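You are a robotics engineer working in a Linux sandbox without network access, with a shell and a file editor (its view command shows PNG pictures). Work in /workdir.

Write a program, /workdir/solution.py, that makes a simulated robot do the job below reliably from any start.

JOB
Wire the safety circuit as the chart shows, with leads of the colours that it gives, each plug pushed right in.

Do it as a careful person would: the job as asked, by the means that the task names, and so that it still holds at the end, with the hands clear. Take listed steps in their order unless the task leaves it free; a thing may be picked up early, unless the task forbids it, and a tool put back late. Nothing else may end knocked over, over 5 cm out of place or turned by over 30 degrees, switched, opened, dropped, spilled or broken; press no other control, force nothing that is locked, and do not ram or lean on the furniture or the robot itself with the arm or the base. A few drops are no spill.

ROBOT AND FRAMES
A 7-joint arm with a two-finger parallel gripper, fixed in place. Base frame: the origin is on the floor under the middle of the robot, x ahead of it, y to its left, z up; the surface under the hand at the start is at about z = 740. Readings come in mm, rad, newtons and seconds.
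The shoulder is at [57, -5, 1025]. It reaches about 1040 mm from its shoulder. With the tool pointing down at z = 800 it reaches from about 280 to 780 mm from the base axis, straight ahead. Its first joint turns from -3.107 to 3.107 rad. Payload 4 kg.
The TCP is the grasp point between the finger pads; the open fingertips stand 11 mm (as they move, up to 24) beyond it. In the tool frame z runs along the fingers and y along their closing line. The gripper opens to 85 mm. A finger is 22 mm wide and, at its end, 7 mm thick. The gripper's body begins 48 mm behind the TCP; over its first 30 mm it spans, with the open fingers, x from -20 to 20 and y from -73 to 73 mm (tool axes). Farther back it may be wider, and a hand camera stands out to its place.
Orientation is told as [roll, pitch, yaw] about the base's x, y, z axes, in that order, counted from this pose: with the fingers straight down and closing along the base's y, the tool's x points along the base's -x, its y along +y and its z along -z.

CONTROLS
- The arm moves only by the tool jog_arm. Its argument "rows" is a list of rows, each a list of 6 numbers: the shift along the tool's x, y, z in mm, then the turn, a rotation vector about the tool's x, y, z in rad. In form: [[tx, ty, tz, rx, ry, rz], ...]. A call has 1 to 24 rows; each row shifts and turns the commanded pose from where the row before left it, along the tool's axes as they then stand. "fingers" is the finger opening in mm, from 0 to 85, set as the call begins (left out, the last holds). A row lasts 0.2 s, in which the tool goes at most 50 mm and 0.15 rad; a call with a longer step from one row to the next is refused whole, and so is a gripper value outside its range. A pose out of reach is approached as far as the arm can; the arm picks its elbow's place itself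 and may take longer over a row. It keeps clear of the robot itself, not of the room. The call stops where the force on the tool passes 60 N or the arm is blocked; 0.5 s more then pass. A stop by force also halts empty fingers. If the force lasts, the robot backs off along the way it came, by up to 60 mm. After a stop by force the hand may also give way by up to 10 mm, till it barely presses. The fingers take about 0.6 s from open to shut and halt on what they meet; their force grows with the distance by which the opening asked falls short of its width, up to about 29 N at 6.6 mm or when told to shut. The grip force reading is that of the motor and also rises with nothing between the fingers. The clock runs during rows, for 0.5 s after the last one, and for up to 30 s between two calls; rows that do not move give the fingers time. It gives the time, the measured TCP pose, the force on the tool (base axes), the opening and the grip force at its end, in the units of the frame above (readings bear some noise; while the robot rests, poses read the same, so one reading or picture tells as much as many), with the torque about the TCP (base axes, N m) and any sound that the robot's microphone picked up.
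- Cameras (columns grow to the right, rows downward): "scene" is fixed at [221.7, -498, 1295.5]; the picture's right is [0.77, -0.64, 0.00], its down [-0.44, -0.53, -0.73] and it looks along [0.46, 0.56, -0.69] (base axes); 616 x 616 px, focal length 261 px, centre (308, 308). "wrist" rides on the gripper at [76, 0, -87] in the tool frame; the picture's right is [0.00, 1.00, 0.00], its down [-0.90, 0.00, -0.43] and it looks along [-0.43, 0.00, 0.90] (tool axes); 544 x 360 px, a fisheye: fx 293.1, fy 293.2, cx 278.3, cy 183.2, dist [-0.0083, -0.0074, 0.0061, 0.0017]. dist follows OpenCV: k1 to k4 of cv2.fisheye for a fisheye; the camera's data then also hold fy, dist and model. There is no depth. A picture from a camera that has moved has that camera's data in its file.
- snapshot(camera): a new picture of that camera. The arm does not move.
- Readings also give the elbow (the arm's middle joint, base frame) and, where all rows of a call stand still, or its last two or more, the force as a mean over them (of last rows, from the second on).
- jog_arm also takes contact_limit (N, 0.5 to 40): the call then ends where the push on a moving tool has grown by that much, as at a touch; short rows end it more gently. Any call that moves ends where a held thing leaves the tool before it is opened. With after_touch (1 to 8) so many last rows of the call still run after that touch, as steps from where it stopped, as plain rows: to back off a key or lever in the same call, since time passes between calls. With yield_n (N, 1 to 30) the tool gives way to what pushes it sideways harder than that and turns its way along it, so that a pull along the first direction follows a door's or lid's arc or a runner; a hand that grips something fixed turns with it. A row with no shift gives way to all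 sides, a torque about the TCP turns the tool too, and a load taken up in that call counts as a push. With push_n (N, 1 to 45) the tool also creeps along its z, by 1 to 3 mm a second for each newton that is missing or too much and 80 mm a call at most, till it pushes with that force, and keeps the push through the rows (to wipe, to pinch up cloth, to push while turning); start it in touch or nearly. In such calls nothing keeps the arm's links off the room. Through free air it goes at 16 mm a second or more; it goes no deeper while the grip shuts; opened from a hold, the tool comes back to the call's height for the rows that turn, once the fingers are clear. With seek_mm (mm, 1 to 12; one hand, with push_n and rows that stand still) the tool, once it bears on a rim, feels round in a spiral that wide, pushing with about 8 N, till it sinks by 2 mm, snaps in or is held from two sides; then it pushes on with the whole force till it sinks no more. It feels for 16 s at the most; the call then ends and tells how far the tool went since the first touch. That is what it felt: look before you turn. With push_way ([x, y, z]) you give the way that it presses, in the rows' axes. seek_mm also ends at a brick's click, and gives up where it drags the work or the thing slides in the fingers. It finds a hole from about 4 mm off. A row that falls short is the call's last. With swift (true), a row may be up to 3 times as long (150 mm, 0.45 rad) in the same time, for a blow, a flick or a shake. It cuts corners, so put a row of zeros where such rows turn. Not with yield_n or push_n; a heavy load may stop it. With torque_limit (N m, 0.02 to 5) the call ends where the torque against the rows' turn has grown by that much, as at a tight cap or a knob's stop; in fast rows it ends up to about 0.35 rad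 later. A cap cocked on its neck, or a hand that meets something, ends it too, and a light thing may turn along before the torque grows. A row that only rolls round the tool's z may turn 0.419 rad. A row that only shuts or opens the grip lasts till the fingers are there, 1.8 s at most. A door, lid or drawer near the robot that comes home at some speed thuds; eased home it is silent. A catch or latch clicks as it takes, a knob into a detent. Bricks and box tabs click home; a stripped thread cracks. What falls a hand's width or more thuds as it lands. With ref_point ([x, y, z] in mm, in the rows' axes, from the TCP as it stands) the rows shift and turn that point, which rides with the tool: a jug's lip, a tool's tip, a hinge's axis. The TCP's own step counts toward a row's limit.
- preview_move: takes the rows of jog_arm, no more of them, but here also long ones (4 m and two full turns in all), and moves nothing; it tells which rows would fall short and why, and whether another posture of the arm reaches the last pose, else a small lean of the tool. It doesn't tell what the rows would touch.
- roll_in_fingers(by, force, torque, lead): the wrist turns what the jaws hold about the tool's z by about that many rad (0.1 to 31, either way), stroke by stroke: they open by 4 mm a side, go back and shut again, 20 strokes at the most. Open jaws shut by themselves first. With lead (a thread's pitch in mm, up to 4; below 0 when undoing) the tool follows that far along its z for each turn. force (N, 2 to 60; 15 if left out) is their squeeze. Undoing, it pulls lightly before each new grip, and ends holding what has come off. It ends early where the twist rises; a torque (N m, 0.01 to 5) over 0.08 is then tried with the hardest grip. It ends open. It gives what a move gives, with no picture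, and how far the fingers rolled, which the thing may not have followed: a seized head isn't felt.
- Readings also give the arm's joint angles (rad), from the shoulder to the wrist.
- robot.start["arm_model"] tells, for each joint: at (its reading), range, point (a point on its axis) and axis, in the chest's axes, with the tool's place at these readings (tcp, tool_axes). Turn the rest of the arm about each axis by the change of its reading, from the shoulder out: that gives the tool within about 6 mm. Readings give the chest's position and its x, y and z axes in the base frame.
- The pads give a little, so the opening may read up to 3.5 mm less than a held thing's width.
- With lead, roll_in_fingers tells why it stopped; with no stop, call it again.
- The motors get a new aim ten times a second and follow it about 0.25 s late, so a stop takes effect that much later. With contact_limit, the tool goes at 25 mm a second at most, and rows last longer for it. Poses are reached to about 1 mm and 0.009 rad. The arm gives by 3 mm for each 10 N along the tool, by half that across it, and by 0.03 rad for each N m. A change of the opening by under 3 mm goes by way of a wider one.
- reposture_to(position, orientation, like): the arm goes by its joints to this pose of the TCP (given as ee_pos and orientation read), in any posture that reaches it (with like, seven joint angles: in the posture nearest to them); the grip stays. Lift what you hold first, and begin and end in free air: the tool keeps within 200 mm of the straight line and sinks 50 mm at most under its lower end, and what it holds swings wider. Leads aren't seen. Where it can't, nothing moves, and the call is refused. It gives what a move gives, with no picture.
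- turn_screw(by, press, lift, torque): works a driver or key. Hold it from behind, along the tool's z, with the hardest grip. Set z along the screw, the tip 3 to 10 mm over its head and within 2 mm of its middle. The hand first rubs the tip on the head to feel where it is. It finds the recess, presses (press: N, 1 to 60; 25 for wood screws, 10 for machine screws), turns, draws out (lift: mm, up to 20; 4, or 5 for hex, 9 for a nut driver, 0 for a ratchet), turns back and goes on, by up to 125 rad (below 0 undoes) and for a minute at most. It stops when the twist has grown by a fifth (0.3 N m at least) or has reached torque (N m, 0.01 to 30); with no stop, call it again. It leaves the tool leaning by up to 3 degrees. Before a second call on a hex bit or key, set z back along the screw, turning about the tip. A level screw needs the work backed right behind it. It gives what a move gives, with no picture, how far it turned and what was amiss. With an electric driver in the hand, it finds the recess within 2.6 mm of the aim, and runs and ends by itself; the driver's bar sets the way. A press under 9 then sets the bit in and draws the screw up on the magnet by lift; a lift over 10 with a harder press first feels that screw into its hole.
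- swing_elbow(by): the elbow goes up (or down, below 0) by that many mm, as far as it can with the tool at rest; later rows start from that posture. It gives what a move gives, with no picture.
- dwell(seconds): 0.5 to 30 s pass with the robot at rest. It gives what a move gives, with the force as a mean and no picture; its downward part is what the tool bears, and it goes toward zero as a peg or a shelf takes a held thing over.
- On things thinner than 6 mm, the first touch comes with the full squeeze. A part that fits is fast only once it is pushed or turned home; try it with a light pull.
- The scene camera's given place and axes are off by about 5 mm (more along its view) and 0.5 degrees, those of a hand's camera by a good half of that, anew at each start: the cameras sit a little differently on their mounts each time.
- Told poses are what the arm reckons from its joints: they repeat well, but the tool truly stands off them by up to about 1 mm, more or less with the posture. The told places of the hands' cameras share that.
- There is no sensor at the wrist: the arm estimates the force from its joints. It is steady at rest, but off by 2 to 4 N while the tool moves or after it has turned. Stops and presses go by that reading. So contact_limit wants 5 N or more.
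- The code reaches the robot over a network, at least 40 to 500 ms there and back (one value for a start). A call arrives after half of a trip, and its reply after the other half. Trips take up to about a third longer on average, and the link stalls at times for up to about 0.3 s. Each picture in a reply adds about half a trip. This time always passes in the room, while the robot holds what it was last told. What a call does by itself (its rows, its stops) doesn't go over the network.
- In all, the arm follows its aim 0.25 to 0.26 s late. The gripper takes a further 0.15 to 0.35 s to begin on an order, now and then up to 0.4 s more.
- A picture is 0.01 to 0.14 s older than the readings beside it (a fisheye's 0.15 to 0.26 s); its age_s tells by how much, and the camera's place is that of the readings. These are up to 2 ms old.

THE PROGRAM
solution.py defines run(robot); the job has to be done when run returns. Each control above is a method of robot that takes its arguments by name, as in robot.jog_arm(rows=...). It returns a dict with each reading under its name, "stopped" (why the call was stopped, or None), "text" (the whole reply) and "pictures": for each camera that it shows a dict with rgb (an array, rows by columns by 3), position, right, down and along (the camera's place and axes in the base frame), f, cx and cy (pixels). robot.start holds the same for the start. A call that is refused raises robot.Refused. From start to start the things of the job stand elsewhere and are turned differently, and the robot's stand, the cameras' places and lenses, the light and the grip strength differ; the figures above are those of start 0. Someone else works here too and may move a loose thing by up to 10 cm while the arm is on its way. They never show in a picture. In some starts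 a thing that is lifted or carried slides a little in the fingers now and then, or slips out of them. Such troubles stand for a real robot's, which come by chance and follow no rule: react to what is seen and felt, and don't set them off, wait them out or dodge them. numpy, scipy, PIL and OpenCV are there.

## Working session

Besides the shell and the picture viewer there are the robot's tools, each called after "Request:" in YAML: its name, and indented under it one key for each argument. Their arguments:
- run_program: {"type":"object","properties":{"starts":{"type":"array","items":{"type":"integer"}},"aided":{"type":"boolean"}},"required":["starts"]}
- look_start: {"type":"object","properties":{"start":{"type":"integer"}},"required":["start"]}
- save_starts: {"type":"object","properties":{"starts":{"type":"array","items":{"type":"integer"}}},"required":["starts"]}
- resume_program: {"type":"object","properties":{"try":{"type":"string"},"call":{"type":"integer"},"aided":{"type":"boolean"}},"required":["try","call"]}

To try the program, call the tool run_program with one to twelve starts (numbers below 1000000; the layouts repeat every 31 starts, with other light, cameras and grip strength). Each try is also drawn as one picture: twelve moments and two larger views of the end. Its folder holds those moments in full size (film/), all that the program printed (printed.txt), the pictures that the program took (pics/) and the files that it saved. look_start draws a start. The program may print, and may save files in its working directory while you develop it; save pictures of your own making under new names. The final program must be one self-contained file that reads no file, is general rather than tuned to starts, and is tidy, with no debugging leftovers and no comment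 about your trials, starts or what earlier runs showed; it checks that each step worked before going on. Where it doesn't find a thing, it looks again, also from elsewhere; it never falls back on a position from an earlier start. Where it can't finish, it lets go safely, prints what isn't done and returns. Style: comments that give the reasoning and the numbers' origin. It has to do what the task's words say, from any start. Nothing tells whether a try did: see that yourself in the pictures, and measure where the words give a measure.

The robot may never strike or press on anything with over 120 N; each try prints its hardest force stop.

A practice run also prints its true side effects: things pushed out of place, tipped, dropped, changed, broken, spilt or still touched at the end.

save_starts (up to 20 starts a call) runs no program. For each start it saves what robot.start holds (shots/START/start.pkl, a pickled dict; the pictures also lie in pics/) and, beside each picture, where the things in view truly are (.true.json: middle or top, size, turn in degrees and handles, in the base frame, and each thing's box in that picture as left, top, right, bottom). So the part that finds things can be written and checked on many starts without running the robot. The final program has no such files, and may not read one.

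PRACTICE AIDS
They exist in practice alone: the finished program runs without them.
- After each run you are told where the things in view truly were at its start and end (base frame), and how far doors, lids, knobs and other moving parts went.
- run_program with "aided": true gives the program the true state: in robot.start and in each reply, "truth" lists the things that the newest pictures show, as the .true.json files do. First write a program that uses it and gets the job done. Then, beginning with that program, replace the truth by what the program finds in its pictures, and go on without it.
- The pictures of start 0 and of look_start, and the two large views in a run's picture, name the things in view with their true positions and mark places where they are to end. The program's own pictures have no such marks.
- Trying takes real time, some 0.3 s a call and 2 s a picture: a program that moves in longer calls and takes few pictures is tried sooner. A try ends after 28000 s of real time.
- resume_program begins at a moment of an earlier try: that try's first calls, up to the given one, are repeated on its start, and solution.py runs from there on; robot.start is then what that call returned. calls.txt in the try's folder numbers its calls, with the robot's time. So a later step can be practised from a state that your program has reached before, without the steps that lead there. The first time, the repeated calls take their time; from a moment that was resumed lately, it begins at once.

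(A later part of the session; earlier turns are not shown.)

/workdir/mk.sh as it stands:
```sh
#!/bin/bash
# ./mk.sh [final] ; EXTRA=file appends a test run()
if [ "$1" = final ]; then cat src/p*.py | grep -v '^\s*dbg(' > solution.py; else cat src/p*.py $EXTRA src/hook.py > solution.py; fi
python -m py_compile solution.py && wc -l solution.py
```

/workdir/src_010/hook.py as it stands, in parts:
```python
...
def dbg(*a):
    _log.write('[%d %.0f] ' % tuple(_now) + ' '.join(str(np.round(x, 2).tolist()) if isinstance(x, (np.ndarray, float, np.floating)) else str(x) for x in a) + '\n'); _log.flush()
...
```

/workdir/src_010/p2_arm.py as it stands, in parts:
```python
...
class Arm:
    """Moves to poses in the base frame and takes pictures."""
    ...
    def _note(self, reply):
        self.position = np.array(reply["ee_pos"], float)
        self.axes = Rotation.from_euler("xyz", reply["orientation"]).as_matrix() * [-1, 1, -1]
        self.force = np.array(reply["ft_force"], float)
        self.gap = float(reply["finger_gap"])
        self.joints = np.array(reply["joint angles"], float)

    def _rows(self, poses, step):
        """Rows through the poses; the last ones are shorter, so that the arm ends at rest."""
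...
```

```bash
cd /workdir && cat src/p3_board.py src/p5_grasp.py src/hook.py; cat st.py ends.py seq.py show.py ed.py | head -150
```

```text
# ---------------------------------------------------------------- the board and the chart

class Board:
    """The row of modules; its origin is on the socket faces, at the middle of the socket row."""

    def __init__(self, origin, yaw):
        self.origin, self.yaw = np.array(origin, float), float(yaw)
        self.inward, self.left = heading(yaw), heading(yaw + np.pi / 2)
        self.table = self.origin[2] - SOCKET_HEIGHT
        self.sockets = self.origin + SOCKET_LEFT[:, None] * self.left

    def point(self, inward, left, height):
        return self.origin + inward * self.inward + left * self.left + (height - SOCKET_HEIGHT) * UP

    def local(self, points):
        """Coordinates as point() takes them."""
        axes = np.array([self.inward, self.left, UP])
        return (points - self.origin) @ axes.T + SOCKET_HEIGHT * UP


def find_board(shot, table):
    """Find the board roughly by its modules: coloured front, white label, coloured top."""
    cell = 3.0
    reach = np.arange(-200, 201) * cell
    inward, left = np.meshgrid(np.arange(31) * cell, np.arange(-115, 116) * cell, indexing="ij")
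    middle = shot.on_level(shot.centre, table)
    # Height, span from the front, and sign of each part's colour.
    parts = [(48, (0, 3), 1), (MODULE_HEIGHT, (5, 35), -1), (MODULE_HEIGHT, (42, 78), 1)]
    best_score, best = 0.0, None
    for yaw in np.radians(np.arange(-30, 31, 2)):
        points = grid(middle, heading(yaw), reach[70:-70], heading(yaw + np.pi / 2), reach)
        score = 0
        for height, (near, far), sign in parts:
            covers = shot.flatten([shot.cover[name] for name in MODULE_LEFT], points + height * UP)
            for cover, own_left in zip(covers, MODULE_LEFT.values()):
                patch = np.float32((np.abs(left - own_left) < 40) & (inward >= near) & (inward <= far))
                score = score + sign * cv2.matchTemplate(cover, patch / patch.sum(), cv2.TM_CCORR)
        i, j = np.unravel_index(score.argmax(), score.shape)
        if score[i, j] > best_score:
            best_score, best = score[i, j], Board(points[i, j + 115] + SOCKET_HEIGHT * UP, yaw)
    # A module in full view scores about 1.6.
    return best if best_score > len(MODULE_LEFT) else None


def find_sockets(shot, board, search):
    """Pixels of the sockets' middles, by index, sought within search of where board has them."""
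    cell = 1 / 3
    radius = np.hypot(*np.meshgrid(*[np.arange(-28, 29) * cell] * 2))
    # A socket is a dark hole inside a dark ring.
    light = ((radius > 2.4) & (radius < 4.6)) | (radius > 7.5)
    pattern = cv2.GaussianBlur(light.astype(np.float32), (0, 0), 1.7)
    half = int(search / cell)
    offsets = np.arange(-half - 28, half + 29) * cell
    found = {}
    for index, socket in enumerate(board.sockets):
        if not shot.shows(socket, margin=20):
            continue
        face, = shot.flatten([shot.value], grid(socket, UP, offsets, board.left, offsets))
        score = cv2.matchTemplate(face, pattern, cv2.TM_CCOEFF_NORMED)
        i, j = np.unravel_index(score.argmax(), score.shape)
        if score[i, j] > 0.72 and 0 < i < 2 * half and 0 < j < 2 * half:
            up = i - half + peak_offset(*score[i - 1:i + 2, j])
            left = j - half + peak_offset(*score[i, j - 1:j + 2])
            found[index] = shot.project(socket + cell * (up * UP + left * board.left))
    return found


def find_pad_edges(shots):
    """Points on the open pads' outline: where they are, where they show, and the edges' normals."""
    shot = shots[0]
    # The dark fingers stay put in the picture while the background changes.
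    lightest = np.max([each.value / np.median(each.value) for each in shots], axis=0).clip(0, 1)
    edges = [((-6, 42.5, 10.8), (5, 42.5, 10.8)),           # the pad's end, in the tool's axes
             ((-10.2, 42.5, 6), (-10.2, 42.5, -10)),        # its far side
             ((11, 44.5, 7.0), (11, 48, 7.0))]              # its near corner
    position, axes = shot.tool
    points = np.array([np.linspace(*edge, 6) * [1, side, 1] for edge in edges for side in (1, -1)])
    points = position + points @ axes.T
    pixels = shot.project(points)
    normals = unit(np.gradient(pixels, axis=1))[..., ::-1] * [1, -1]
    offsets = np.arange(-7, 7, 0.1)
    profiles = sample(lightest, pixels[:, :, None] + offsets[:, None] * normals[:, :, None])
    steepness = np.abs(ndimage.gaussian_filter1d(profiles, 7, order=1))
    found = pixels + offsets[steepness.argmax(axis=-1), None] * normals
    return points, found, normals


def calibrate(shots, board):
    """Fit the board's pose and the camera's error on its mount to the sockets and the pads."""
    guess = np.r_[np.zeros(6), board.origin, board.yaw, np.zeros(3 * len(shots))]
    # The pads are so near that they can only be found once the mount is roughly known.
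    for search, pad_weight in ((14, 0), (5, 2), (5, 2)):
        seen = [find_sockets(shot, board, search) for shot in shots]
        pad_points, pad_pixels, pad_normals = find_pad_edges(shots)

        def misfit(x):
            sockets = Board(x[6:9], x[9]).sockets
            # The mount is off by about 3 mm and 0.3 degrees, each told pose by some tenths of a mm.
            parts = [x[:3] / 4, x[3:6] / 0.007, x[10:] / 0.3]
            for shot, found, slip in zip(shots, seen, x[10:].reshape(-1, 3)):
                shot.correct(x[:6])
                if found:
                    pixels = shot.project(sockets[list(found)] + slip)
                    parts.append((pixels - list(found.values())).ravel() / 0.2)
            off_edge = np.sum((shots[0].project(pad_points) - pad_pixels) * pad_normals, axis=-1)
            return np.concatenate(parts + [pad_weight * off_edge.ravel()])

        guess = least_squares(misfit, guess, loss="soft_l1", x_scale="jac").x
        errors = misfit(guess)
        board = Board(guess[6:9], guess[9])
    if sum(len(found) >= 3 for found in seen) < 4 or np.median(np.abs(errors)) > 2:
        return None
    return board, guess[:6]


def find_chart(shot, table):
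    """The chart's frame (origin, right, up), from the eight colour swatches of its list.

    They stand in two columns 205.4 apart and four rows 28.55 apart, the lowest 27 over the table,
    on a card that leans back by 30 degrees. The origin is the lower left swatch.
    """
    swatches = np.array(list(itertools.product((0, 205.4), 28.55 * np.arange(4))))

    def frame(x):
        return x[:3], heading(x[3] - np.pi / 2), heading(x[3], x[4])

    def pixels(x):
        origin, right, up = frame(x)
        return shot.project(origin + swatches @ [right, up])

    blobs = []
    for cover in shot.cover.values():
        _, _, stats, middles = cv2.connectedComponentsWithStats((cover > 0.6).astype(np.uint8))
        area, box = stats[:, 4], stats[:, 2] * stats[:, 3]
        blobs += list(middles[(area > 25) & (area < 900) & (area > 0.5 * box)])
    if len(blobs) < len(swatches):
        return None
    blobs, slope = np.array(blobs), np.pi / 3
    tree = cKDTree(blobs)
    guesses = []
    for left, right in itertools.permutations(shot.on_level(blobs, table + 27), 2):
        if abs(np.linalg.norm(right - left) - swatches[-1, 0]) < 12:
            guesses.append(np.r_[left, bearing(right - left) + np.pi / 2, slope])
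    if not guesses:
        return None
    guess = min(guesses, key=lambda x: tree.query(pixels(x))[0].sum())
    matched = blobs[tree.query(pixels(guess))[1]]
    fit = least_squares(lambda x: np.r_[(pixels(x) - matched).ravel(), (x[4] - slope) / 0.01],
                        guess, x_scale="jac")
    return frame(fit.x) if np.abs(fit.fun).max() < 2 else None


def read_chart(shot, table):
    """The chart's wires as (colour, left socket, right socket), or None if it is not all plain.

    Its diagram shows the socket row at a scale of 0.637. Each wire goes down from one terminal,
    across, and up to the other.
    """
    chart = find_chart(shot, table)
    if chart is None:
        return None
    origin, right, up = chart
    points = grid(origin + 185 * up + 180 * right, -up, np.arange(90), right, np.arange(-200, 201))
    terminals = np.round(200 - 0.637 * SOCKET_LEFT).astype(int)
    candidates = []
    for colour, cover in zip(shot.cover, shot.flatten(shot.cover.values(), points)):
        # The card is cream: only what is more coloured than its surroundings is a line.
        line = cv2.morphologyEx(cover, cv2.MORPH_TOPHAT, np.ones((13, 13)))
        line = cv2.dilate((line > 0.2).astype(np.float32), np.ones((5, 5)))
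        legs = np.cumsum(line, axis=0) / np.arange(1, len(line) + 1)[:, None]
        below = np.roll(ndimage.uniform_filter1d(line, 11, axis=0), -10, axis=0)
        for a, b in itertools.combinations(range(len(terminals)), 2):
            first, last = terminals[a], terminals[b]
            drawn = np.minimum(line[:, first:last].mean(axis=1), legs[:, [first, last]].min(axis=1))
            # A line that runs on past a corner is some other wire's, crossing there.
            runs_on = np.maximum.reduce([below[:, first], below[:, last],
                                         line[:, first - 15:first - 4].mean(axis=1),
                                         line[:, last + 5:last + 16].mean(axis=1)])
            score = (drawn - runs_on)[8:-10].max()
            candidates.append((score, colour, a, b))
    wires, taken = [], set()
    for score, colour, a, b in sorted(candidates, reverse=True):
        if score > 0.6 and not taken & {a, b}:
            wires.append((colour, a, b))
            taken |= {a, b}
    return sorted(wires, key=lambda wire: wire[1]) if len(taken) == len(terminals) else None


# ---------------------------------------------------------------- planning a grasp

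# Boxes round what the hand must not touch, as Board.point() counts: least and greatest corner.
OBSTACLES = np.array([
    [(-8, -334, 0), (90, 334, 4)],          # base plate
    [(0, -316, 0), (82, 316, 60)],          # modules
    [(36, 246, 0), (86, 298, 116)],         # stop button
    [(38, 155, 0), (86, 215, 97)],          # gate switch
    [(38, -295, 0), (86, -165, 97)],        # reset button and lamp
    [(95, -335, 0), (300, 335, 100)],       # the chart, which leans back, in two steps
    [(150, -335, 0), (300, 335, 270)]], float)


def hand_hull(gap):
    """Points on the hand's underside, in the tool's axes."""
    def ring(xs, ys, z):
        return [(x, side * y, z) for x in xs for y in ys for side in (1, -1)]

    half = gap / 2
    return np.array(
        ring((-11, 0, 11), (half, half + FINGER_THICKNESS), FINGER_TIP - 13 * (gap / OPEN) ** 2)
        + ring((-13, 0, 13), (half + 14,), 3) + ring((-18, 0, 18), (half + 24, half + 34), -25)
        + ring((-20, 0, 20), range(13, 74, 20), -48)                    # the gripper's body
        + ring((-54, -38, 38), (0, 20, 40), -73)
        + ring((62,), (0, 25), -90) + ring((85,), (0, 25), -80) + ring((98,), (0, 25), -100))  # camera


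def clearance(board, seated, position, axes, gap):
    """The hand's distance from the board, the chart and the seated plugs."""
    plugs = [[(-BARREL_END, SOCKET_LEFT[plug.socket] - PLUG_RADIUS, 0),
              (0, SOCKET_LEFT[plug.socket] + PLUG_RADIUS, SOCKET_HEIGHT + PLUG_RADIUS)]
             for plug in seated]
    boxes = np.concatenate([OBSTACLES, np.reshape(plugs, (-1, 2, 3))])
    points = board.local(position + hand_hull(gap) @ axes.T)[:, None]
    outside = np.maximum(np.maximum(boxes[:, 0] - points, points - boxes[:, 1]), 0)
    return np.linalg.norm(outside, axis=-1).min()


@dataclass
class Grasp:
    position: np.ndarray
    axes: np.ndarray
    opening: float
    crowding: float     # how much of other leads is under or between the fingers, in square mm


def clutter(shots, points):
    """For a level grid of points: which have a lead at them, and which have one hanging over them."""
    def coloured(places, widen=1):
        """Whether these places have the same colour in all the shots that show them."""
        views = [shot.flatten([cv2.dilate(np.maximum(cover, shot.hidden), np.ones((widen, widen)))
                               for cover in shot.cover.values()],
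                              places.reshape(len(places), -1, 3), outside=1.0) for shot in shots]
        return (np.min(views, axis=0) > 0.5).any(axis=0).reshape(places.shape[:-1])

    heights = np.arange(-6, 42, 1.5)
    space = points + heights[:, None, None, None] * UP
    low, high = space[heights < 10], space[heights > 10]
    # Leads that lie side by side line up in the shots just as one that hangs over them would.
    lined_up = np.all([coloured(shot.origin + (high - shot.origin) * (points[0, 0, 2] - shot.origin[2])
                                / (high[..., 2:] - shot.origin[2]), widen=7) for shot in shots], axis=0)
    return coloured(low).any(axis=0), (coloured(high) & ~lined_up).any(axis=0)


def place_fingers(shots, centre, yaw, radius):
    """Where the fingers best come down beside something round that lies along yaw.

    Returns the point midway between them, their opening, and the crowding.
    """
    cell = 0.5
    along = np.arange(-FINGER_HALF_WIDTH - 1, FINGER_HALF_WIDTH + 2)
    aside = np.arange(0, radius + 18, cell)
    play = np.arange(0.5, 9, cell)[:, None]
    # What is under a finger's outer edge is pushed away; what is farther in gets pinched.
    harm = np.clip(1 - (aside - radius - play) / (FINGER_THICKNESS + 2), 0, 1)
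    chosen, crowding = [], 0.0
    for way in (heading(yaw + np.pi / 2), heading(yaw - np.pi / 2)):
        lying, hanging = clutter(shots, grid(centre, heading(yaw), along, way, aside))
        taken = harm @ (hanging | (lying & (aside > radius + 1.5))).sum(axis=0) * cell
        # 5 mm of play is ample for the errors of the picture and of the arm together.
        best = np.argmin(taken + 1.5 * (play[:, 0] - 5) ** 2)
        chosen.append(centre + (radius + play[best]) * way)
        crowding += taken[best]
    return np.mean(chosen, axis=0), np.linalg.norm(chosen[0] - chosen[1]), crowding


def can_face(point, yaw):
    """Whether the last joint's range lets the hand take this yaw over that point."""
    return abs(wrap(yaw - bearing(point))) < 2.2


def over_floor(centre, axes, opening, floor):
    """The TCP's place with the fingertips round centre, but their lowest corner not below floor."""
    corner = np.abs(axes[2, :2]) @ [FINGER_HALF_WIDTH, opening / 2 + FINGER_THICKNESS]
    beyond = min((centre[2] - floor - corner) / -axes[2, 2], 6)
    return centre - (FINGER_TIP - beyond) * axes[:, 2]


class Hold:
    """Where a plug sits in the tool's axes. The flat pads set it midway and square between them."""

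    def __init__(self, plug, position, axes):
        self.colour = plug.colour
        self.middle = (plug.middle - position) @ axes * [1, 0, 1]
        self.axis = unit(plug.axis @ axes * [1, 0, 1])

    def plug_pose(self, position, axes):
        axis = axes @ self.axis
        return Plug(self.colour, position + axes @ self.middle, bearing(axis), np.arcsin(axis[2]))

    @property
    def lean(self):
        """The fingers' lean that has the plug level."""
        return np.arctan2(self.axis[2], self.axis[0])

    def tool_pose(self, tip, yaw):
        """The tool's pose that has the plug level, pointing along yaw, and its pin's end at tip."""
        axes = hand_axes(yaw, self.lean)
        return tip - axes @ (self.middle + (PIN_END - BARREL_MIDDLE) * self.axis), axes

    def seen_in(self, shot):
        """The hold as a shot shows it: the plug may have slid or swivelled along the pads."""
        position, axes = shot.tool
        expected = self.plug_pose(position, axes)

        def fit(guess):
            def prior(plug):
                return np.r_[(plug.middle - guess.middle) @ axes / [3, 0.5, 1],
                             (plug.axis - guess.axis) @ axes / [0.05, 0.02, 0.05]]
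            return fit_plug([shot], guess, prior)

        seen = fit(expected)
        if seen.support < 0.6:
            others = [fit(Plug(self.colour, expected.middle + slid * expected.axis, expected.yaw, climb))
                      for slid in (-5, 0, 5) for climb in (-0.3, -0.15, 0, 0.15, 0.3)]
            best = max(others, key=lambda each: each.support)
            seen = best if best.support > seen.support + 0.1 else seen
        dbg('INHAND', (seen.middle - expected.middle), 'tip', seen.at(PIN_END) - expected.at(PIN_END), 'climb', np.degrees(seen.climb), 'yaw', np.degrees(seen.yaw), 'support', seen.support, 'centre', seen.at(29.5))
        # Less than this is within the error of one picture, and the grasp is known better.
        return Hold(seen, position, axes) if seen.distance(expected) > 2.5 and seen.support > 0.4 else self




# ===== development hook
import pickle as _pk, time as _tm
_log = open('log.txt', 'w'); _rec = open('rec.pkl', 'wb'); _now = [0, 0]
def dbg(*a):
    _log.write('[%d %.0f] ' % tuple(_now) + ' '.join(str(np.round(x, 2).tolist()) if isinstance(x, (np.ndarray, float, np.floating)) else str(x) for x in a) + '\n'); _log.flush()
class _Spy:
    def __init__(s, r):
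        s._r = r; s.start = r.start; s.Refused = r.Refused
        _pk.dump(('start', {}, dict(r.start)), _rec)
    def __getattr__(s, n):
        def f(**k):
            try: r = getattr(s._r, n)(**k)
            except s.Refused as e:
                dbg('REFUSED', n, e); _now[0] += 1; _pk.dump((n, k, {'refused': str(e)}), _rec); raise
            _now[0] += 1; _now[1] = r.get('time', _now[1])
            _pk.dump((n, k, dict(r)), _rec); _rec.flush()
            if 'ee_pos' in r:
                dbg('  .', n[:3], len(k.get('rows', [])), {a: b for a, b in k.items() if a not in ('rows', 'like')} or '', r['ee_pos'], r['orientation'], 'F', r['ft_force'], 'g', r['finger_gap'], 'j7', r['joint angles'][6], r.get('heard') or '', r['stopped'] or '')
            return r
        return f
_run = run
def run(robot):
    t = _tm.time(); c = _tm.process_time()
    _run(_Spy(robot))
    dbg('END real', _tm.time() - t, 'cpu', _tm.process_time() - c)
# summary of logs
import sys,re,glob,numpy as np
for d in sorted(glob.glob('runs/'+sys.argv[1]+'*'),key=lambda d:int(d.split('start')[1])):
    L=open(d+'/log.txt').read().splitlines();g=lambda t:[l for l in L if '] '+t+' ' in l]
    sup=[float(re.search(r'support ([\d.]+)',l)[1]) for l in g('MEASURE')]
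    ih=[(np.linalg.norm(eval(re.search(r'tip (\[.*?\])',l)[1])),float(re.search(r'support ([\d.]+)',l)[1])) for l in g('INHAND')]
    se=[-eval(re.search(r'\d (\[.*?\])',l.split('SEATED')[1])[1])[0] for l in g('SEATED')]
    cr=[int(m[1]) for l in g('GRASP') if (m:=re.search(r"'crowding', (\d+)",l)) and int(m[1])>0]
    F=max(np.linalg.norm(eval(re.search(r' F (\[.*?\])',l)[1])) for l in L if '  . ' in l)
    print(d[5:],'moves',len(g('MOVE')),'aside',len(g('ASIDE')),'pull',len(g('PULL')),'probe',len(g('PROBE')),'push',len(g('PUSH')),'snap',sum('snap' in l for l in g('PUSH')),'untw',len(g('UNTWIST')),'touch',len(g('TOUCH')),'minsup %.2f'%min(sup),'inhand max %.1f minsup %.2f'%(max(a for a,b in ih),min(b for a,b in ih)),'out %.1f..%.1f'%(min(se),max(se)),'crowd',cr,'F %.0f'%F,L[-1].split('] ')[0].split()[1],'s real',L[-1].split()[-3])
    if len(sys.argv)>2:
        for l in L:
            if 'SETBACK' in l or 'REFUSED' in l: print('    ',l[:150])
            elif '  . ' in l and not re.search(r'j7 [-\d.]+\s*(snap)?\s*$',l): print('    ',l.split(']')[0]+']',l.split(' F ')[1][:150])
# python ends.py PREFIX colour : the survey pictures with 2 plugs of that colour seated (first lead done) for each run
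from dev import *
L=[]
for d in sorted(glob.glob('runs/'+sys.argv[1]+'*'),key=lambda d:int(d.split('start')[1])):
    R=rec(d[5:]);log=open(d+'/log.txt').read().splitlines()
    for col in sys.argv[2].split(','):
        P=[l for l in log if ' PAIR '+col in l and l.count('(None')==2];i=int(P[0][1:].split()[0])
        im=np.array(R[i][2]['pictures']['wrist']['rgb'])[:270,70:470].copy();cv2.putText(im,d.split('_')[1][5:]+':'+str(i),(150,262),0,.6,(255,255,255),2);L.append(im)
sheet(L,4)
# python seq.py RUN from to [cols]: survey pictures in a range of calls
from dev import *
run=sys.argv[1];R=rec(run);L=[]
for l in open(f'runs/{run}/log.txt'):
    i=int(l[1:].split()[0])
    if ' PAIR ' in l and int(sys.argv[2])<=i<=int(sys.argv[3]):
        im=np.array(R[i][2]['pictures']['wrist']['rgb'])[:310,70:470].copy();cv2.putText(im,str(i),(180,302),0,.6,(255,255,255),2);L.append(im)
sheet(L,4,name=sys.argv[4] if len(sys.argv)>4 else 'v/a.png')
# python show.py RUN idx,idx,a-b [cols] [scale]
from dev import *
run=sys.argv[1];want=[]
for t in sys.argv[2].split(','):
    a=t.split('-');want+=range(int(a[0]),int(a[-1])+1)
L=[]
for i,(n,k,r) in enumerate(rec(run)):
    if i in want and n=='snapshot':
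        im=np.array(r['pictures'][k['camera']]['rgb']).copy();cv2.putText(im,str(i),(240,345),0,.8,(255,255,255),2);L.append(im)
sheet(L,int(sys.argv[3]) if len(sys.argv)>3 else 3,scale=float(sys.argv[4]) if len(sys.argv)>4 else 1)
def edit(path,*pairs):
    s=open('/workdir/src/'+path).read()
    for a,b in zip(pairs[::2],pairs[1::2]):
        assert s.count(a)==1,(s.count(a),a)
        s=s.replace(a,b)
    open('/workdir/src/'+path,'w').write(s)
```

```bash
cd /workdir && awk -F'[][ ]' '$2>=112 && $2<=175' runs/010_start37/log.txt | cut -c1-260; cat dev.py
```

```text
[112 222] SEATED yellow 3 [0.56, -0.12, 0.59] [(-0.6, 0.94), (0.7, 0.94), (2.7, 0.81), (6.1, 0.56)]
[113 225]   . jog 7 {'fingers': 85} [479.6, 221.3, 986.6] [-0.003, 0.25, -3.14] F [-0.9, -0.4, -2.5] g 85.3 j7 -0.42  
[114 225]    found yellow [(1.91, [588.0, 161.0, 747.0], -53)]
[114 225] PAIR yellow [(5, [628.0, 186.0], 0), (2, [627.0, 303.0], 0), (3, [628.0, 269.0], 0), (None, [588.0, 161.0], -53)] [([(0, 1, 4), (2, 3, 5)], 0.0), ([(0, 2, 6), (1, 3, 7)], 21.7), ([(1, 2, 8), (0, 3, 6)], 33.4)]
[114 225] MOVE yellow [-56.0, 60.93, 6.57] -> 8
[115 229]   . jog 10 {'fingers': 85} [462.8, 132.9, 828.1] [0.005, 0.253, 2.225] F [0.3, 1.0, -0.9] g 85.3 j7 -1.07  
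[117 232]   . jog 9 {'fingers': 85} [647.3, 272.2, 868.7] [0.004, 0.253, 2.215] F [-1.1, -0.4, -0.9] g 85.3 j7 -1.24  
[119 234]   . jog 6 {'fingers': 85} [555.6, 203.5, 827.5] [-0.007, 0.251, 2.222] F [0.6, 0.4, -1.3] g 85.3 j7 -1.12  
[120 234]    found yellow [(1.99, [588.0, 160.0, 747.0], -52)]
[120 234] MEASURE yellow [589.52, 157.88, 746.53] -52.26 -0.79 support 1.0 moved 1.24
[120 234] GRASP (24, 'opening', 22.5, 'crowding', 1, 'lean', [0.46, -0.1])
[121 237]   . jog 5 {'fingers': 22.49999999999997} [576.5, 169.6, 824.0] [-0.108, 0.473, 2.18] F [-0.3, 0.4, -1.4] g 22.0 j7 -1.22  
[122 239]   . jog 5  [577.6, 169.5, 784.7] [-0.12, 0.478, 2.175] F [0.8, -1.9, 2.2] g 22.0 j7 -1.23  
[123 240]   . jog 2  [577.1, 170.1, 784.7] [-0.115, 0.482, 2.175] F [0.7, -2.4, 2.0] g 22.4 j7 -1.24  
[124 242]   . jog 4 {'contact_limit': 8} [575.4, 168.9, 768.4] [-0.105, 0.476, 2.176] F [-0.3, -1.5, 2.6] g 22.0 j7 -1.24  
[125 243]   . jog 2 {'fingers': 0} [576.3, 170.4, 768.5] [-0.103, 0.477, 2.187] F [0.2, 0.7, -0.3] g 12.5 j7 -1.23  
[125 243] CLOSED [-0.66, 0.39, -0.62] gap 12.5 F [0.2, 0.7, -0.3]
[126 252]   . jog 16 {'contact_limit': 9} [583.8, 85.3, 795.2] [-0.007, 0.492, -3.138] F [-0.5, 0.0, 1.2] g 12.0 j7 -0.34  
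[127 252] INHAND [-0.68, -0.02, 0.91] tip [-0.73, 0.19, -0.84] climb -3.12 yaw 0.77 support 0.9599999785423279 centre [601.4, 85.57, 774.06]
[128 254]   . jog 2  [590.6, 84.0, 796.4] [0.007, 0.494, -3.131] F [-0.3, -1.0, -0.2] g 12.0 j7 -0.34  
[129 256]   . jog 7  [602.4, 83.3, 794.8] [0.0, 0.48, 3.14] F [-5.4, -0.2, 0.6] g 12.0 j7 -0.34  
[129 256] PROBE 0 0 tip [6.17, -0.31, -1.85] F [-5.4, -0.2, 0.6]
[130 258]   . jog 8  [609.5, 83.3, 793.0] [0.0, 0.464, 3.141] F [-19.8, 0.5, 6.6] g 12.0 j7 -0.33  
[130 258] PUSH 7 tip [12.9, -0.26, -4.4] F [-19.8, 0.5, 6.6] 
[131 260]   . jog 4  [610.2, 83.4, 791.9] [0.002, 0.456, 3.141] F [-22.7, 0.6, 7.5] g 12.0 j7 -0.33  
[131 260] PUSH 11 tip [13.41, -0.25, -5.88] F [-22.7, 0.6, 7.5] 
[132 261]   . jog 4  [611.8, 83.4, 791.3] [0.002, 0.451, -3.142] F [-27.0, 1.3, 9.0] g 12.0 j7 -0.33  
[132 261] PUSH 15 tip [14.89, -0.24, -6.72] F [-27.0, 1.3, 9.0] 
[133 263]   . jog 3  [612.1, 83.6, 791.9] [-0.002, 0.438, 3.138] F [-3.0, 1.1, 1.2] g 12.0 j7 -0.32  
[134 264]   . jog 2 {'fingers': 22.0} [612.6, 82.6, 790.8] [-0.002, 0.45, 3.137] F [-1.1, -1.4, 2.2] g 22.0 j7 -0.33  
[135 266]   . jog 5  [612.9, 82.2, 840.5] [-0.003, 0.45, 3.137] F [-0.3, -0.3, -0.7] g 22.0 j7 -0.31  
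[136 268]   . jog 5 {'fingers': 85} [555.8, 82.6, 841.3] [0.003, 0.248, 3.14] F [-0.1, -0.6, -0.8] g 85.3 j7 -0.27  
[137 268] SEATED yellow 8 [-3.5, 0.37, 0.44] [(3.5, 1.0), (3.6, 1.0), (4.7, 1.0), (7.1, 0.72)]
[138 271]   . jog 8 {'fingers': 85} [479.6, 191.7, 987.0] [0.002, 0.252, 3.14] F [0.7, -0.3, -0.5] g 85.3 j7 -0.58  
[139 271]    found yellow []
[139 271] PAIR yellow [(5, [628.0, 186.0], 0), (2, [627.0, 303.0], 0), (3, [628.0, 269.0], 0), (8, [624.0, 84.0], 0)] [([(0, 1, 2), (2, 3, 7)], 0.0), ([(0, 2, 17), (1, 3, 31)], 56.4), ([(1, 2, 18), (0, 3, 20)], 56.3)]
[139 271] MOVE yellow [-19.99, -17.0, 34.0] -> 8
[140 275]   . jog 8 {'fingers': 22.0} [617.5, 84.2, 846.2] [-0.005, 0.079, -3.141] F [-0.7, -0.6, 0.8] g 21.6 j7 -0.15  
[141 276]   . jog 5  [618.0, 83.9, 806.8] [0.002, 0.08, -3.14] F [1.2, -0.3, 0.8] g 21.6 j7 -0.15  
[142 278]   . jog 3 {'contact_limit': 8} [617.0, 83.2, 792.6] [0.002, 0.08, -3.14] F [-0.9, 0.0, 0.1] g 21.6 j7 -0.15  
[143 280]   . jog 2 {'fingers': 0} [617.1, 83.2, 793.1] [0.002, 0.08, -3.142] F [-1.3, -0.1, 0.5] g 12.0 j7 -0.15  
[143 280] CLOSED [-0.71, -0.31, 0.89] gap 12.0 F [-1.3, -0.1, 0.5]
[144 282]   . jog 7  [591.1, 83.7, 794.1] [0.002, 0.082, -3.14] F [-0.4, 0.6, -0.5] g 12.0 j7 -0.16  
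[145 286]   . jog 9 {'contact_limit': 9} [590.0, 83.4, 792.6] [0.002, 0.08, -3.14] F [-0.7, -1.1, -0.2] g 12.0 j7 -0.16  
[146 286] INHAND [-1.1, 0.07, -1.11] tip [-1.13, 0.13, 0.06] climb 2.13 yaw 0.16 support 0.800000011920929 centre [598.58, 83.45, 772.68]
[147 288]   . jog 2  [599.8, 83.7, 793.1] [-0.005, 0.073, -3.141] F [-0.5, -2.1, -0.3] g 12.0 j7 -0.15  
[148 290]   . jog 7  [611.9, 83.2, 793.1] [0.002, 0.08, 3.142] F [-3.5, -3.3, 0.3] g 12.0 j7 -0.16  
[148 290] PROBE 0 0 tip [7.3, -0.36, 0.0] F [-3.5, -3.3, 0.3]
[149 292]   . jog 8  [621.0, 83.3, 792.9] [0.002, 0.072, -3.14] F [-13.7, -1.9, 4.1] g 12.0 j7 -0.15 snap 
[149 292] PUSH 7 tip [16.25, -0.22, -0.51] F [-13.7, -1.9, 4.1] heard: snap
[150 293]   . jog 1  [621.0, 83.3, 793.0] [0.002, 0.072, 3.142] F [-2.4, -1.9, 0.1] g 12.0 j7 -0.15  
[151 294]   . jog 2 {'fingers': 22.0} [621.0, 83.3, 793.0] [0.002, 0.073, 3.142] F [-1.0, -1.8, -0.3] g 22.0 j7 -0.15  
[152 296]   . jog 5  [620.6, 83.2, 839.9] [0.0, 0.073, 3.142] F [-0.8, -1.1, -1.6] g 22.0 j7 -0.15  
[153 298]   . jog 5 {'fingers': 85} [555.4, 82.5, 841.7] [0.004, 0.257, -3.136] F [-0.3, -0.4, -0.8] g 84.8 j7 -0.22  
[154 298] SEATED yellow 8 [0.35, 0.26, 0.52] [(-0.3, 1.0), (0.9, 1.0), (2.6, 0.83), (6.6, 0.56)]
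[155 301]   . jog 11 {'fingers': 85} [434.0, 359.4, 987.7] [0.0, 0.246, -3.14] F [-2.1, -2.4, -1.8] g 84.8 j7 -0.92  
[156 301]    found red [(1.96, [548.0, 476.0, 747.0], -10), (1.91, [474.0, 375.0, 747.0], -20), (1.9, [542.0, 437.0, 747.0], -10), (1.86, [417.0, 315.0, 747.0], -33)]
[156 301] PAIR red [(None, [548.0, 476.0], -10), (None, [474.0, 375.0], -20), (None, [542.0, 437.0], -10), (None, [417.0, 315.0], -33)] [([(0, 1, 29), (2, 3, 70)], 101.0), ([(0, 2, 6), (1, 3, 6)], 0.0), ([(1, 2, 34), (0, 3, 70)], 109.2)]
[156 301] MOVE red [-101.91, 336.53, 6.54] -> 4
[157 305]   . jog 7 {'fingers': 85} [469.3, 331.9, 827.8] [0.0, 0.244, 2.969] F [0.9, -1.9, -0.1] g 84.8 j7 -1.05  
[159 308]   . jog 9 {'fingers': 85} [508.6, 558.4, 828.9] [-0.004, 0.255, 2.967] F [-1.0, -0.5, -2.1] g 84.8 j7 -1.17  
[161 310]   . jog 6 {'fingers': 85} [489.3, 445.4, 828.3] [0.002, 0.251, 2.971] F [-0.1, -0.8, -0.7] g 84.8 j7 -1.13  
[162 310]    found red [(1.98, [548.0, 476.0, 747.0], -10), (1.97, [541.0, 436.0, 747.0], -10)]
[162 310] MEASURE red [544.06, 436.0, 746.81] -9.66 -0.55 support 1.0 moved 0.63
[162 310] GRASP (24, 'opening', 23.0, 'crowding', 0, 'lean', [0.08, 0.0])
[163 313]   . jog 5 {'fingers': 23.0} [537.3, 437.5, 820.2] [-0.005, 0.08, 2.974] F [-0.9, -2.0, -1.7] g 23.2 j7 -0.92  
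[164 315]   . jog 5  [537.1, 437.3, 781.0] [0.003, 0.077, 2.974] F [-0.2, -0.7, -0.2] g 23.2 j7 -0.93  
[165 317]   . jog 4 {'contact_limit': 8} [537.2, 437.1, 765.7] [0.003, 0.077, 2.974] F [-0.3, -0.8, 0.5] g 23.2 j7 -0.93  
[166 318]   . jog 2 {'fingers': 0} [537.2, 437.2, 765.6] [0.007, 0.084, 2.974] F [-1.2, 0.5, -0.9] g 12.7 j7 -0.94  
[166 318] CLOSED [0.06, 0.02, -0.27] gap 12.7 F [-1.2, 0.5, -0.9]
[167 332]   . jog 20 {'contact_limit': 9} [592.3, 219.7, 793.6] [0.005, 0.096, -3.14] F [0.6, -1.0, 0.5] g 12.7 j7 -0.44  
[168 332] INHAND [-0.84, -0.08, -0.92] tip [-0.85, -0.08, -0.12] climb 1.61 yaw 0.1 support 0.8899999856948853 centre [598.67, 219.53, 774.06]
[169 334]   . jog 2  [602.1, 218.8, 793.3] [-0.002, 0.091, -3.14] F [0.3, -1.0, -0.2] g 12.7 j7 -0.42  
[170 335]   . jog 2  [602.0, 220.6, 792.4] [-0.002, 0.092, -3.14] F [0.3, -1.5, -0.1] g 12.7 j7 -0.43  
[171 336]   . jog 2  [602.1, 219.1, 793.2] [0.005, 0.099, -3.14] F [0.3, -0.7, -0.1] g 12.7 j7 -0.43  
[172 338]   . jog 7  [614.0, 219.2, 792.8] [-0.009, 0.094, 3.142] F [-2.1, -1.2, 0.5] g 12.7 j7 -0.41  
[172 338] PROBE 0 0 tip [7.03, -0.12, -0.08] F [-2.1, -1.2, 0.5]
[173 341]   . jog 8  [622.9, 219.3, 793.2] [-0.005, 0.082, -3.141] F [-14.6, -4.0, 3.6] g 12.7 j7 -0.4 snap 
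[173 341] PUSH 7 tip [15.7, -0.1, -0.12] F [-14.6, -4.0, 3.6] heard: snap
[174 342]   . jog 1  [622.9, 219.3, 793.3] [-0.005, 0.082, -3.141] F [-1.7, -1.1, -2.1] g 12.7 j7 -0.4  
[175 343]   . jog 2 {'fingers': 22.7} [623.0, 219.3, 793.5] [-0.005, 0.082, -3.141] F [-1.4, -1.6, -0.4] g 22.4 j7 -0.4  
import glob,pickle,sys,json
from PIL import Image
for f in sorted(glob.glob('/workdir/src/p*.py')): exec(compile(open(f).read(),f,'exec'))
def dbg(*a): print(*[np.round(x,2).tolist() if isinstance(x,(np.ndarray,float,np.floating)) else x for x in a])
def rec(run):
    out=[];f=open(f'/workdir/runs/{run}/rec.pkl','rb')
    while True:
        try: out.append(pickle.load(f))
        except EOFError: return out
def shots_of(run,err=np.zeros(6),only=None):
    out={};M=[];cam=None
    for i,(n,k,r) in enumerate(rec(run)):
        if 'ee_pos' in r:
            last=r;A=Rotation.from_euler('xyz',r['orientation']).as_matrix()*[-1,1,-1];p=np.array(r['ee_pos'])
            if cam is None: cam=(r['pictures']['wrist']['position']-p)@A
        if n=='snapshot' and k['camera']=='wrist':
            d=r['pictures']['wrist'];C=nearest_rotation([d['right'],d['down'],d['along']]);M.append(C@A)
            if only is not None and i not in only: continue
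            B=C.T@nearest_rotation(np.sum(M,0));s=Shot(d,(p+B@cam,C),(p,B),err);s.truth=r.get('truth');s.gap=last['finger_gap'];out[i]=s
    return out
def calib(run):
    l=[x for x in open(f'/workdir/runs/{run}/log.txt') if ' CAL ' in x][-1];v=eval(l.split(' CAL ')[1]);return Board(v[:3],v[3]),np.array(v[4:])
def sheet(ims,cols,name='v/a.png',scale=1):
    h=max(i.shape[0] for i in ims);w=max(i.shape[1] for i in ims)
    W=np.zeros((h*-(-len(ims)//cols),w*cols,3),np.uint8)
    for k,i in enumerate(ims):
        if i.ndim==2:i=np.dstack([i]*3)
        W[k//cols*h:k//cols*h+i.shape[0],k%cols*w:k%cols*w+i.shape[1]]=np.clip(i,0,255)
    if scale!=1:W=cv2.resize(W,None,fx=scale,fy=scale,interpolation=cv2.INTER_AREA if scale<1 else cv2.INTER_CUBIC)
    Image.fromarray(W).save('/workdir/'+name)
BGR={'red':(255,255,0),'yellow':(255,0,255),'blue':(0,255,255),'green':(255,128,0)}
def draw(s,plugs=(),curves=(),k=2):
    im=cv2.resize(s.rgb,None,fx=k,fy=k,interpolation=cv2.INTER_CUBIC).clip(0,255).astype(np.uint8)
    px=lambda P:np.round((s.project(P)+.5)*k-.5).astype(np.int32)
    for p in plugs:
        for q in px(outline(p,s.origin)[0]): cv2.circle(im,tuple(q.tolist()),1 if k>2 else 0,BGR[p.colour],-1)
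        cv2.circle(im,tuple(px(p.at(PIN_END)).tolist()),2,BGR[p.colour],-1)
    for i,c in enumerate(curves): cv2.polylines(im,[px(c)],False,[(255,255,255),(0,0,0)][i%2],1)
    return im
```

```bash
cd /workdir && ls runs | tr '\n' ' '; echo; grep -h -i -E "left the|leaves|slip" runs/*/log.txt | cut -c1-250 | head; for d in runs/008*; do grep -n -i "lost" $d/log.txt | sed "s|^|$d |" | cut -c1-200; done
```

```text
002_start0 003_start0 004_start0 005_start0 006_start0 006_start1 006_start10 006_start13 006_start3 006_start9 007_start0 007_start1 007_start10 007_start13 007_start3 007_start9 008_start0 008_start1 008_start10 009_start0 009_start1 009_start10 009_start2 009_start3 009_start4 009_start5 009_start9 010_start31003 010_start3109 010_start37 010_start38 010_start39 010_start42 010_start43 010_start44 010_start45 010_start46 
[186 286]   . jog 12  [591.9, -166.3, 828.3] [0.0, 0.096, 3.126] F [0.7, -0.6, -0.3] g 0.0 j7 -2.07  stopped in row 9: the held thing left the tool; the commanded pose is now the measured one
runs/008_start0 235:[186 286] SETBACK the plug was lost on the way
```

```bash
cd /workdir && cat > inject.py <<'EOF'


# ===== development only: lose the plug now and then while it is carried
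_follow = Arm.follow
_rng = [None]
def _lossy(self, poses, step=45, wait=0, pressing=False, **options):
    if _rng[0] is None:
        _rng[0] = np.random.default_rng(int(abs(self.robot.start["ee_pos"][0] * 1000 + self.robot.start["ee_pos"][1] * 10)) + 1)
    if len(poses) == 4 and options.get("contact_limit") == 9 and 11 < self.gap < 14 and _rng[0].random() < 0.2:
        rows = self._rows(poses, step)
        k = min(int(_rng[0].integers(2, len(rows) + 1)), 24)
        self.robot.jog_arm(rows=rows[:k], **options)
        self.robot.jog_arm(rows=[[0.0] * 6], fingers=18)
        self._note(self.robot.jog_arm(rows=[[0.0] * 6] * 2, fingers=0))
        self._aim = self.position, self.axes
        dbg('INJECT', k, len(rows), self.position, self.gap)
        return False
    return _follow(self, poses, step, wait, pressing, **options)
Arm.follow = _lossy
EOF
EXTRA=inject.py ./mk.sh
```

```text
1582 solution.py
```

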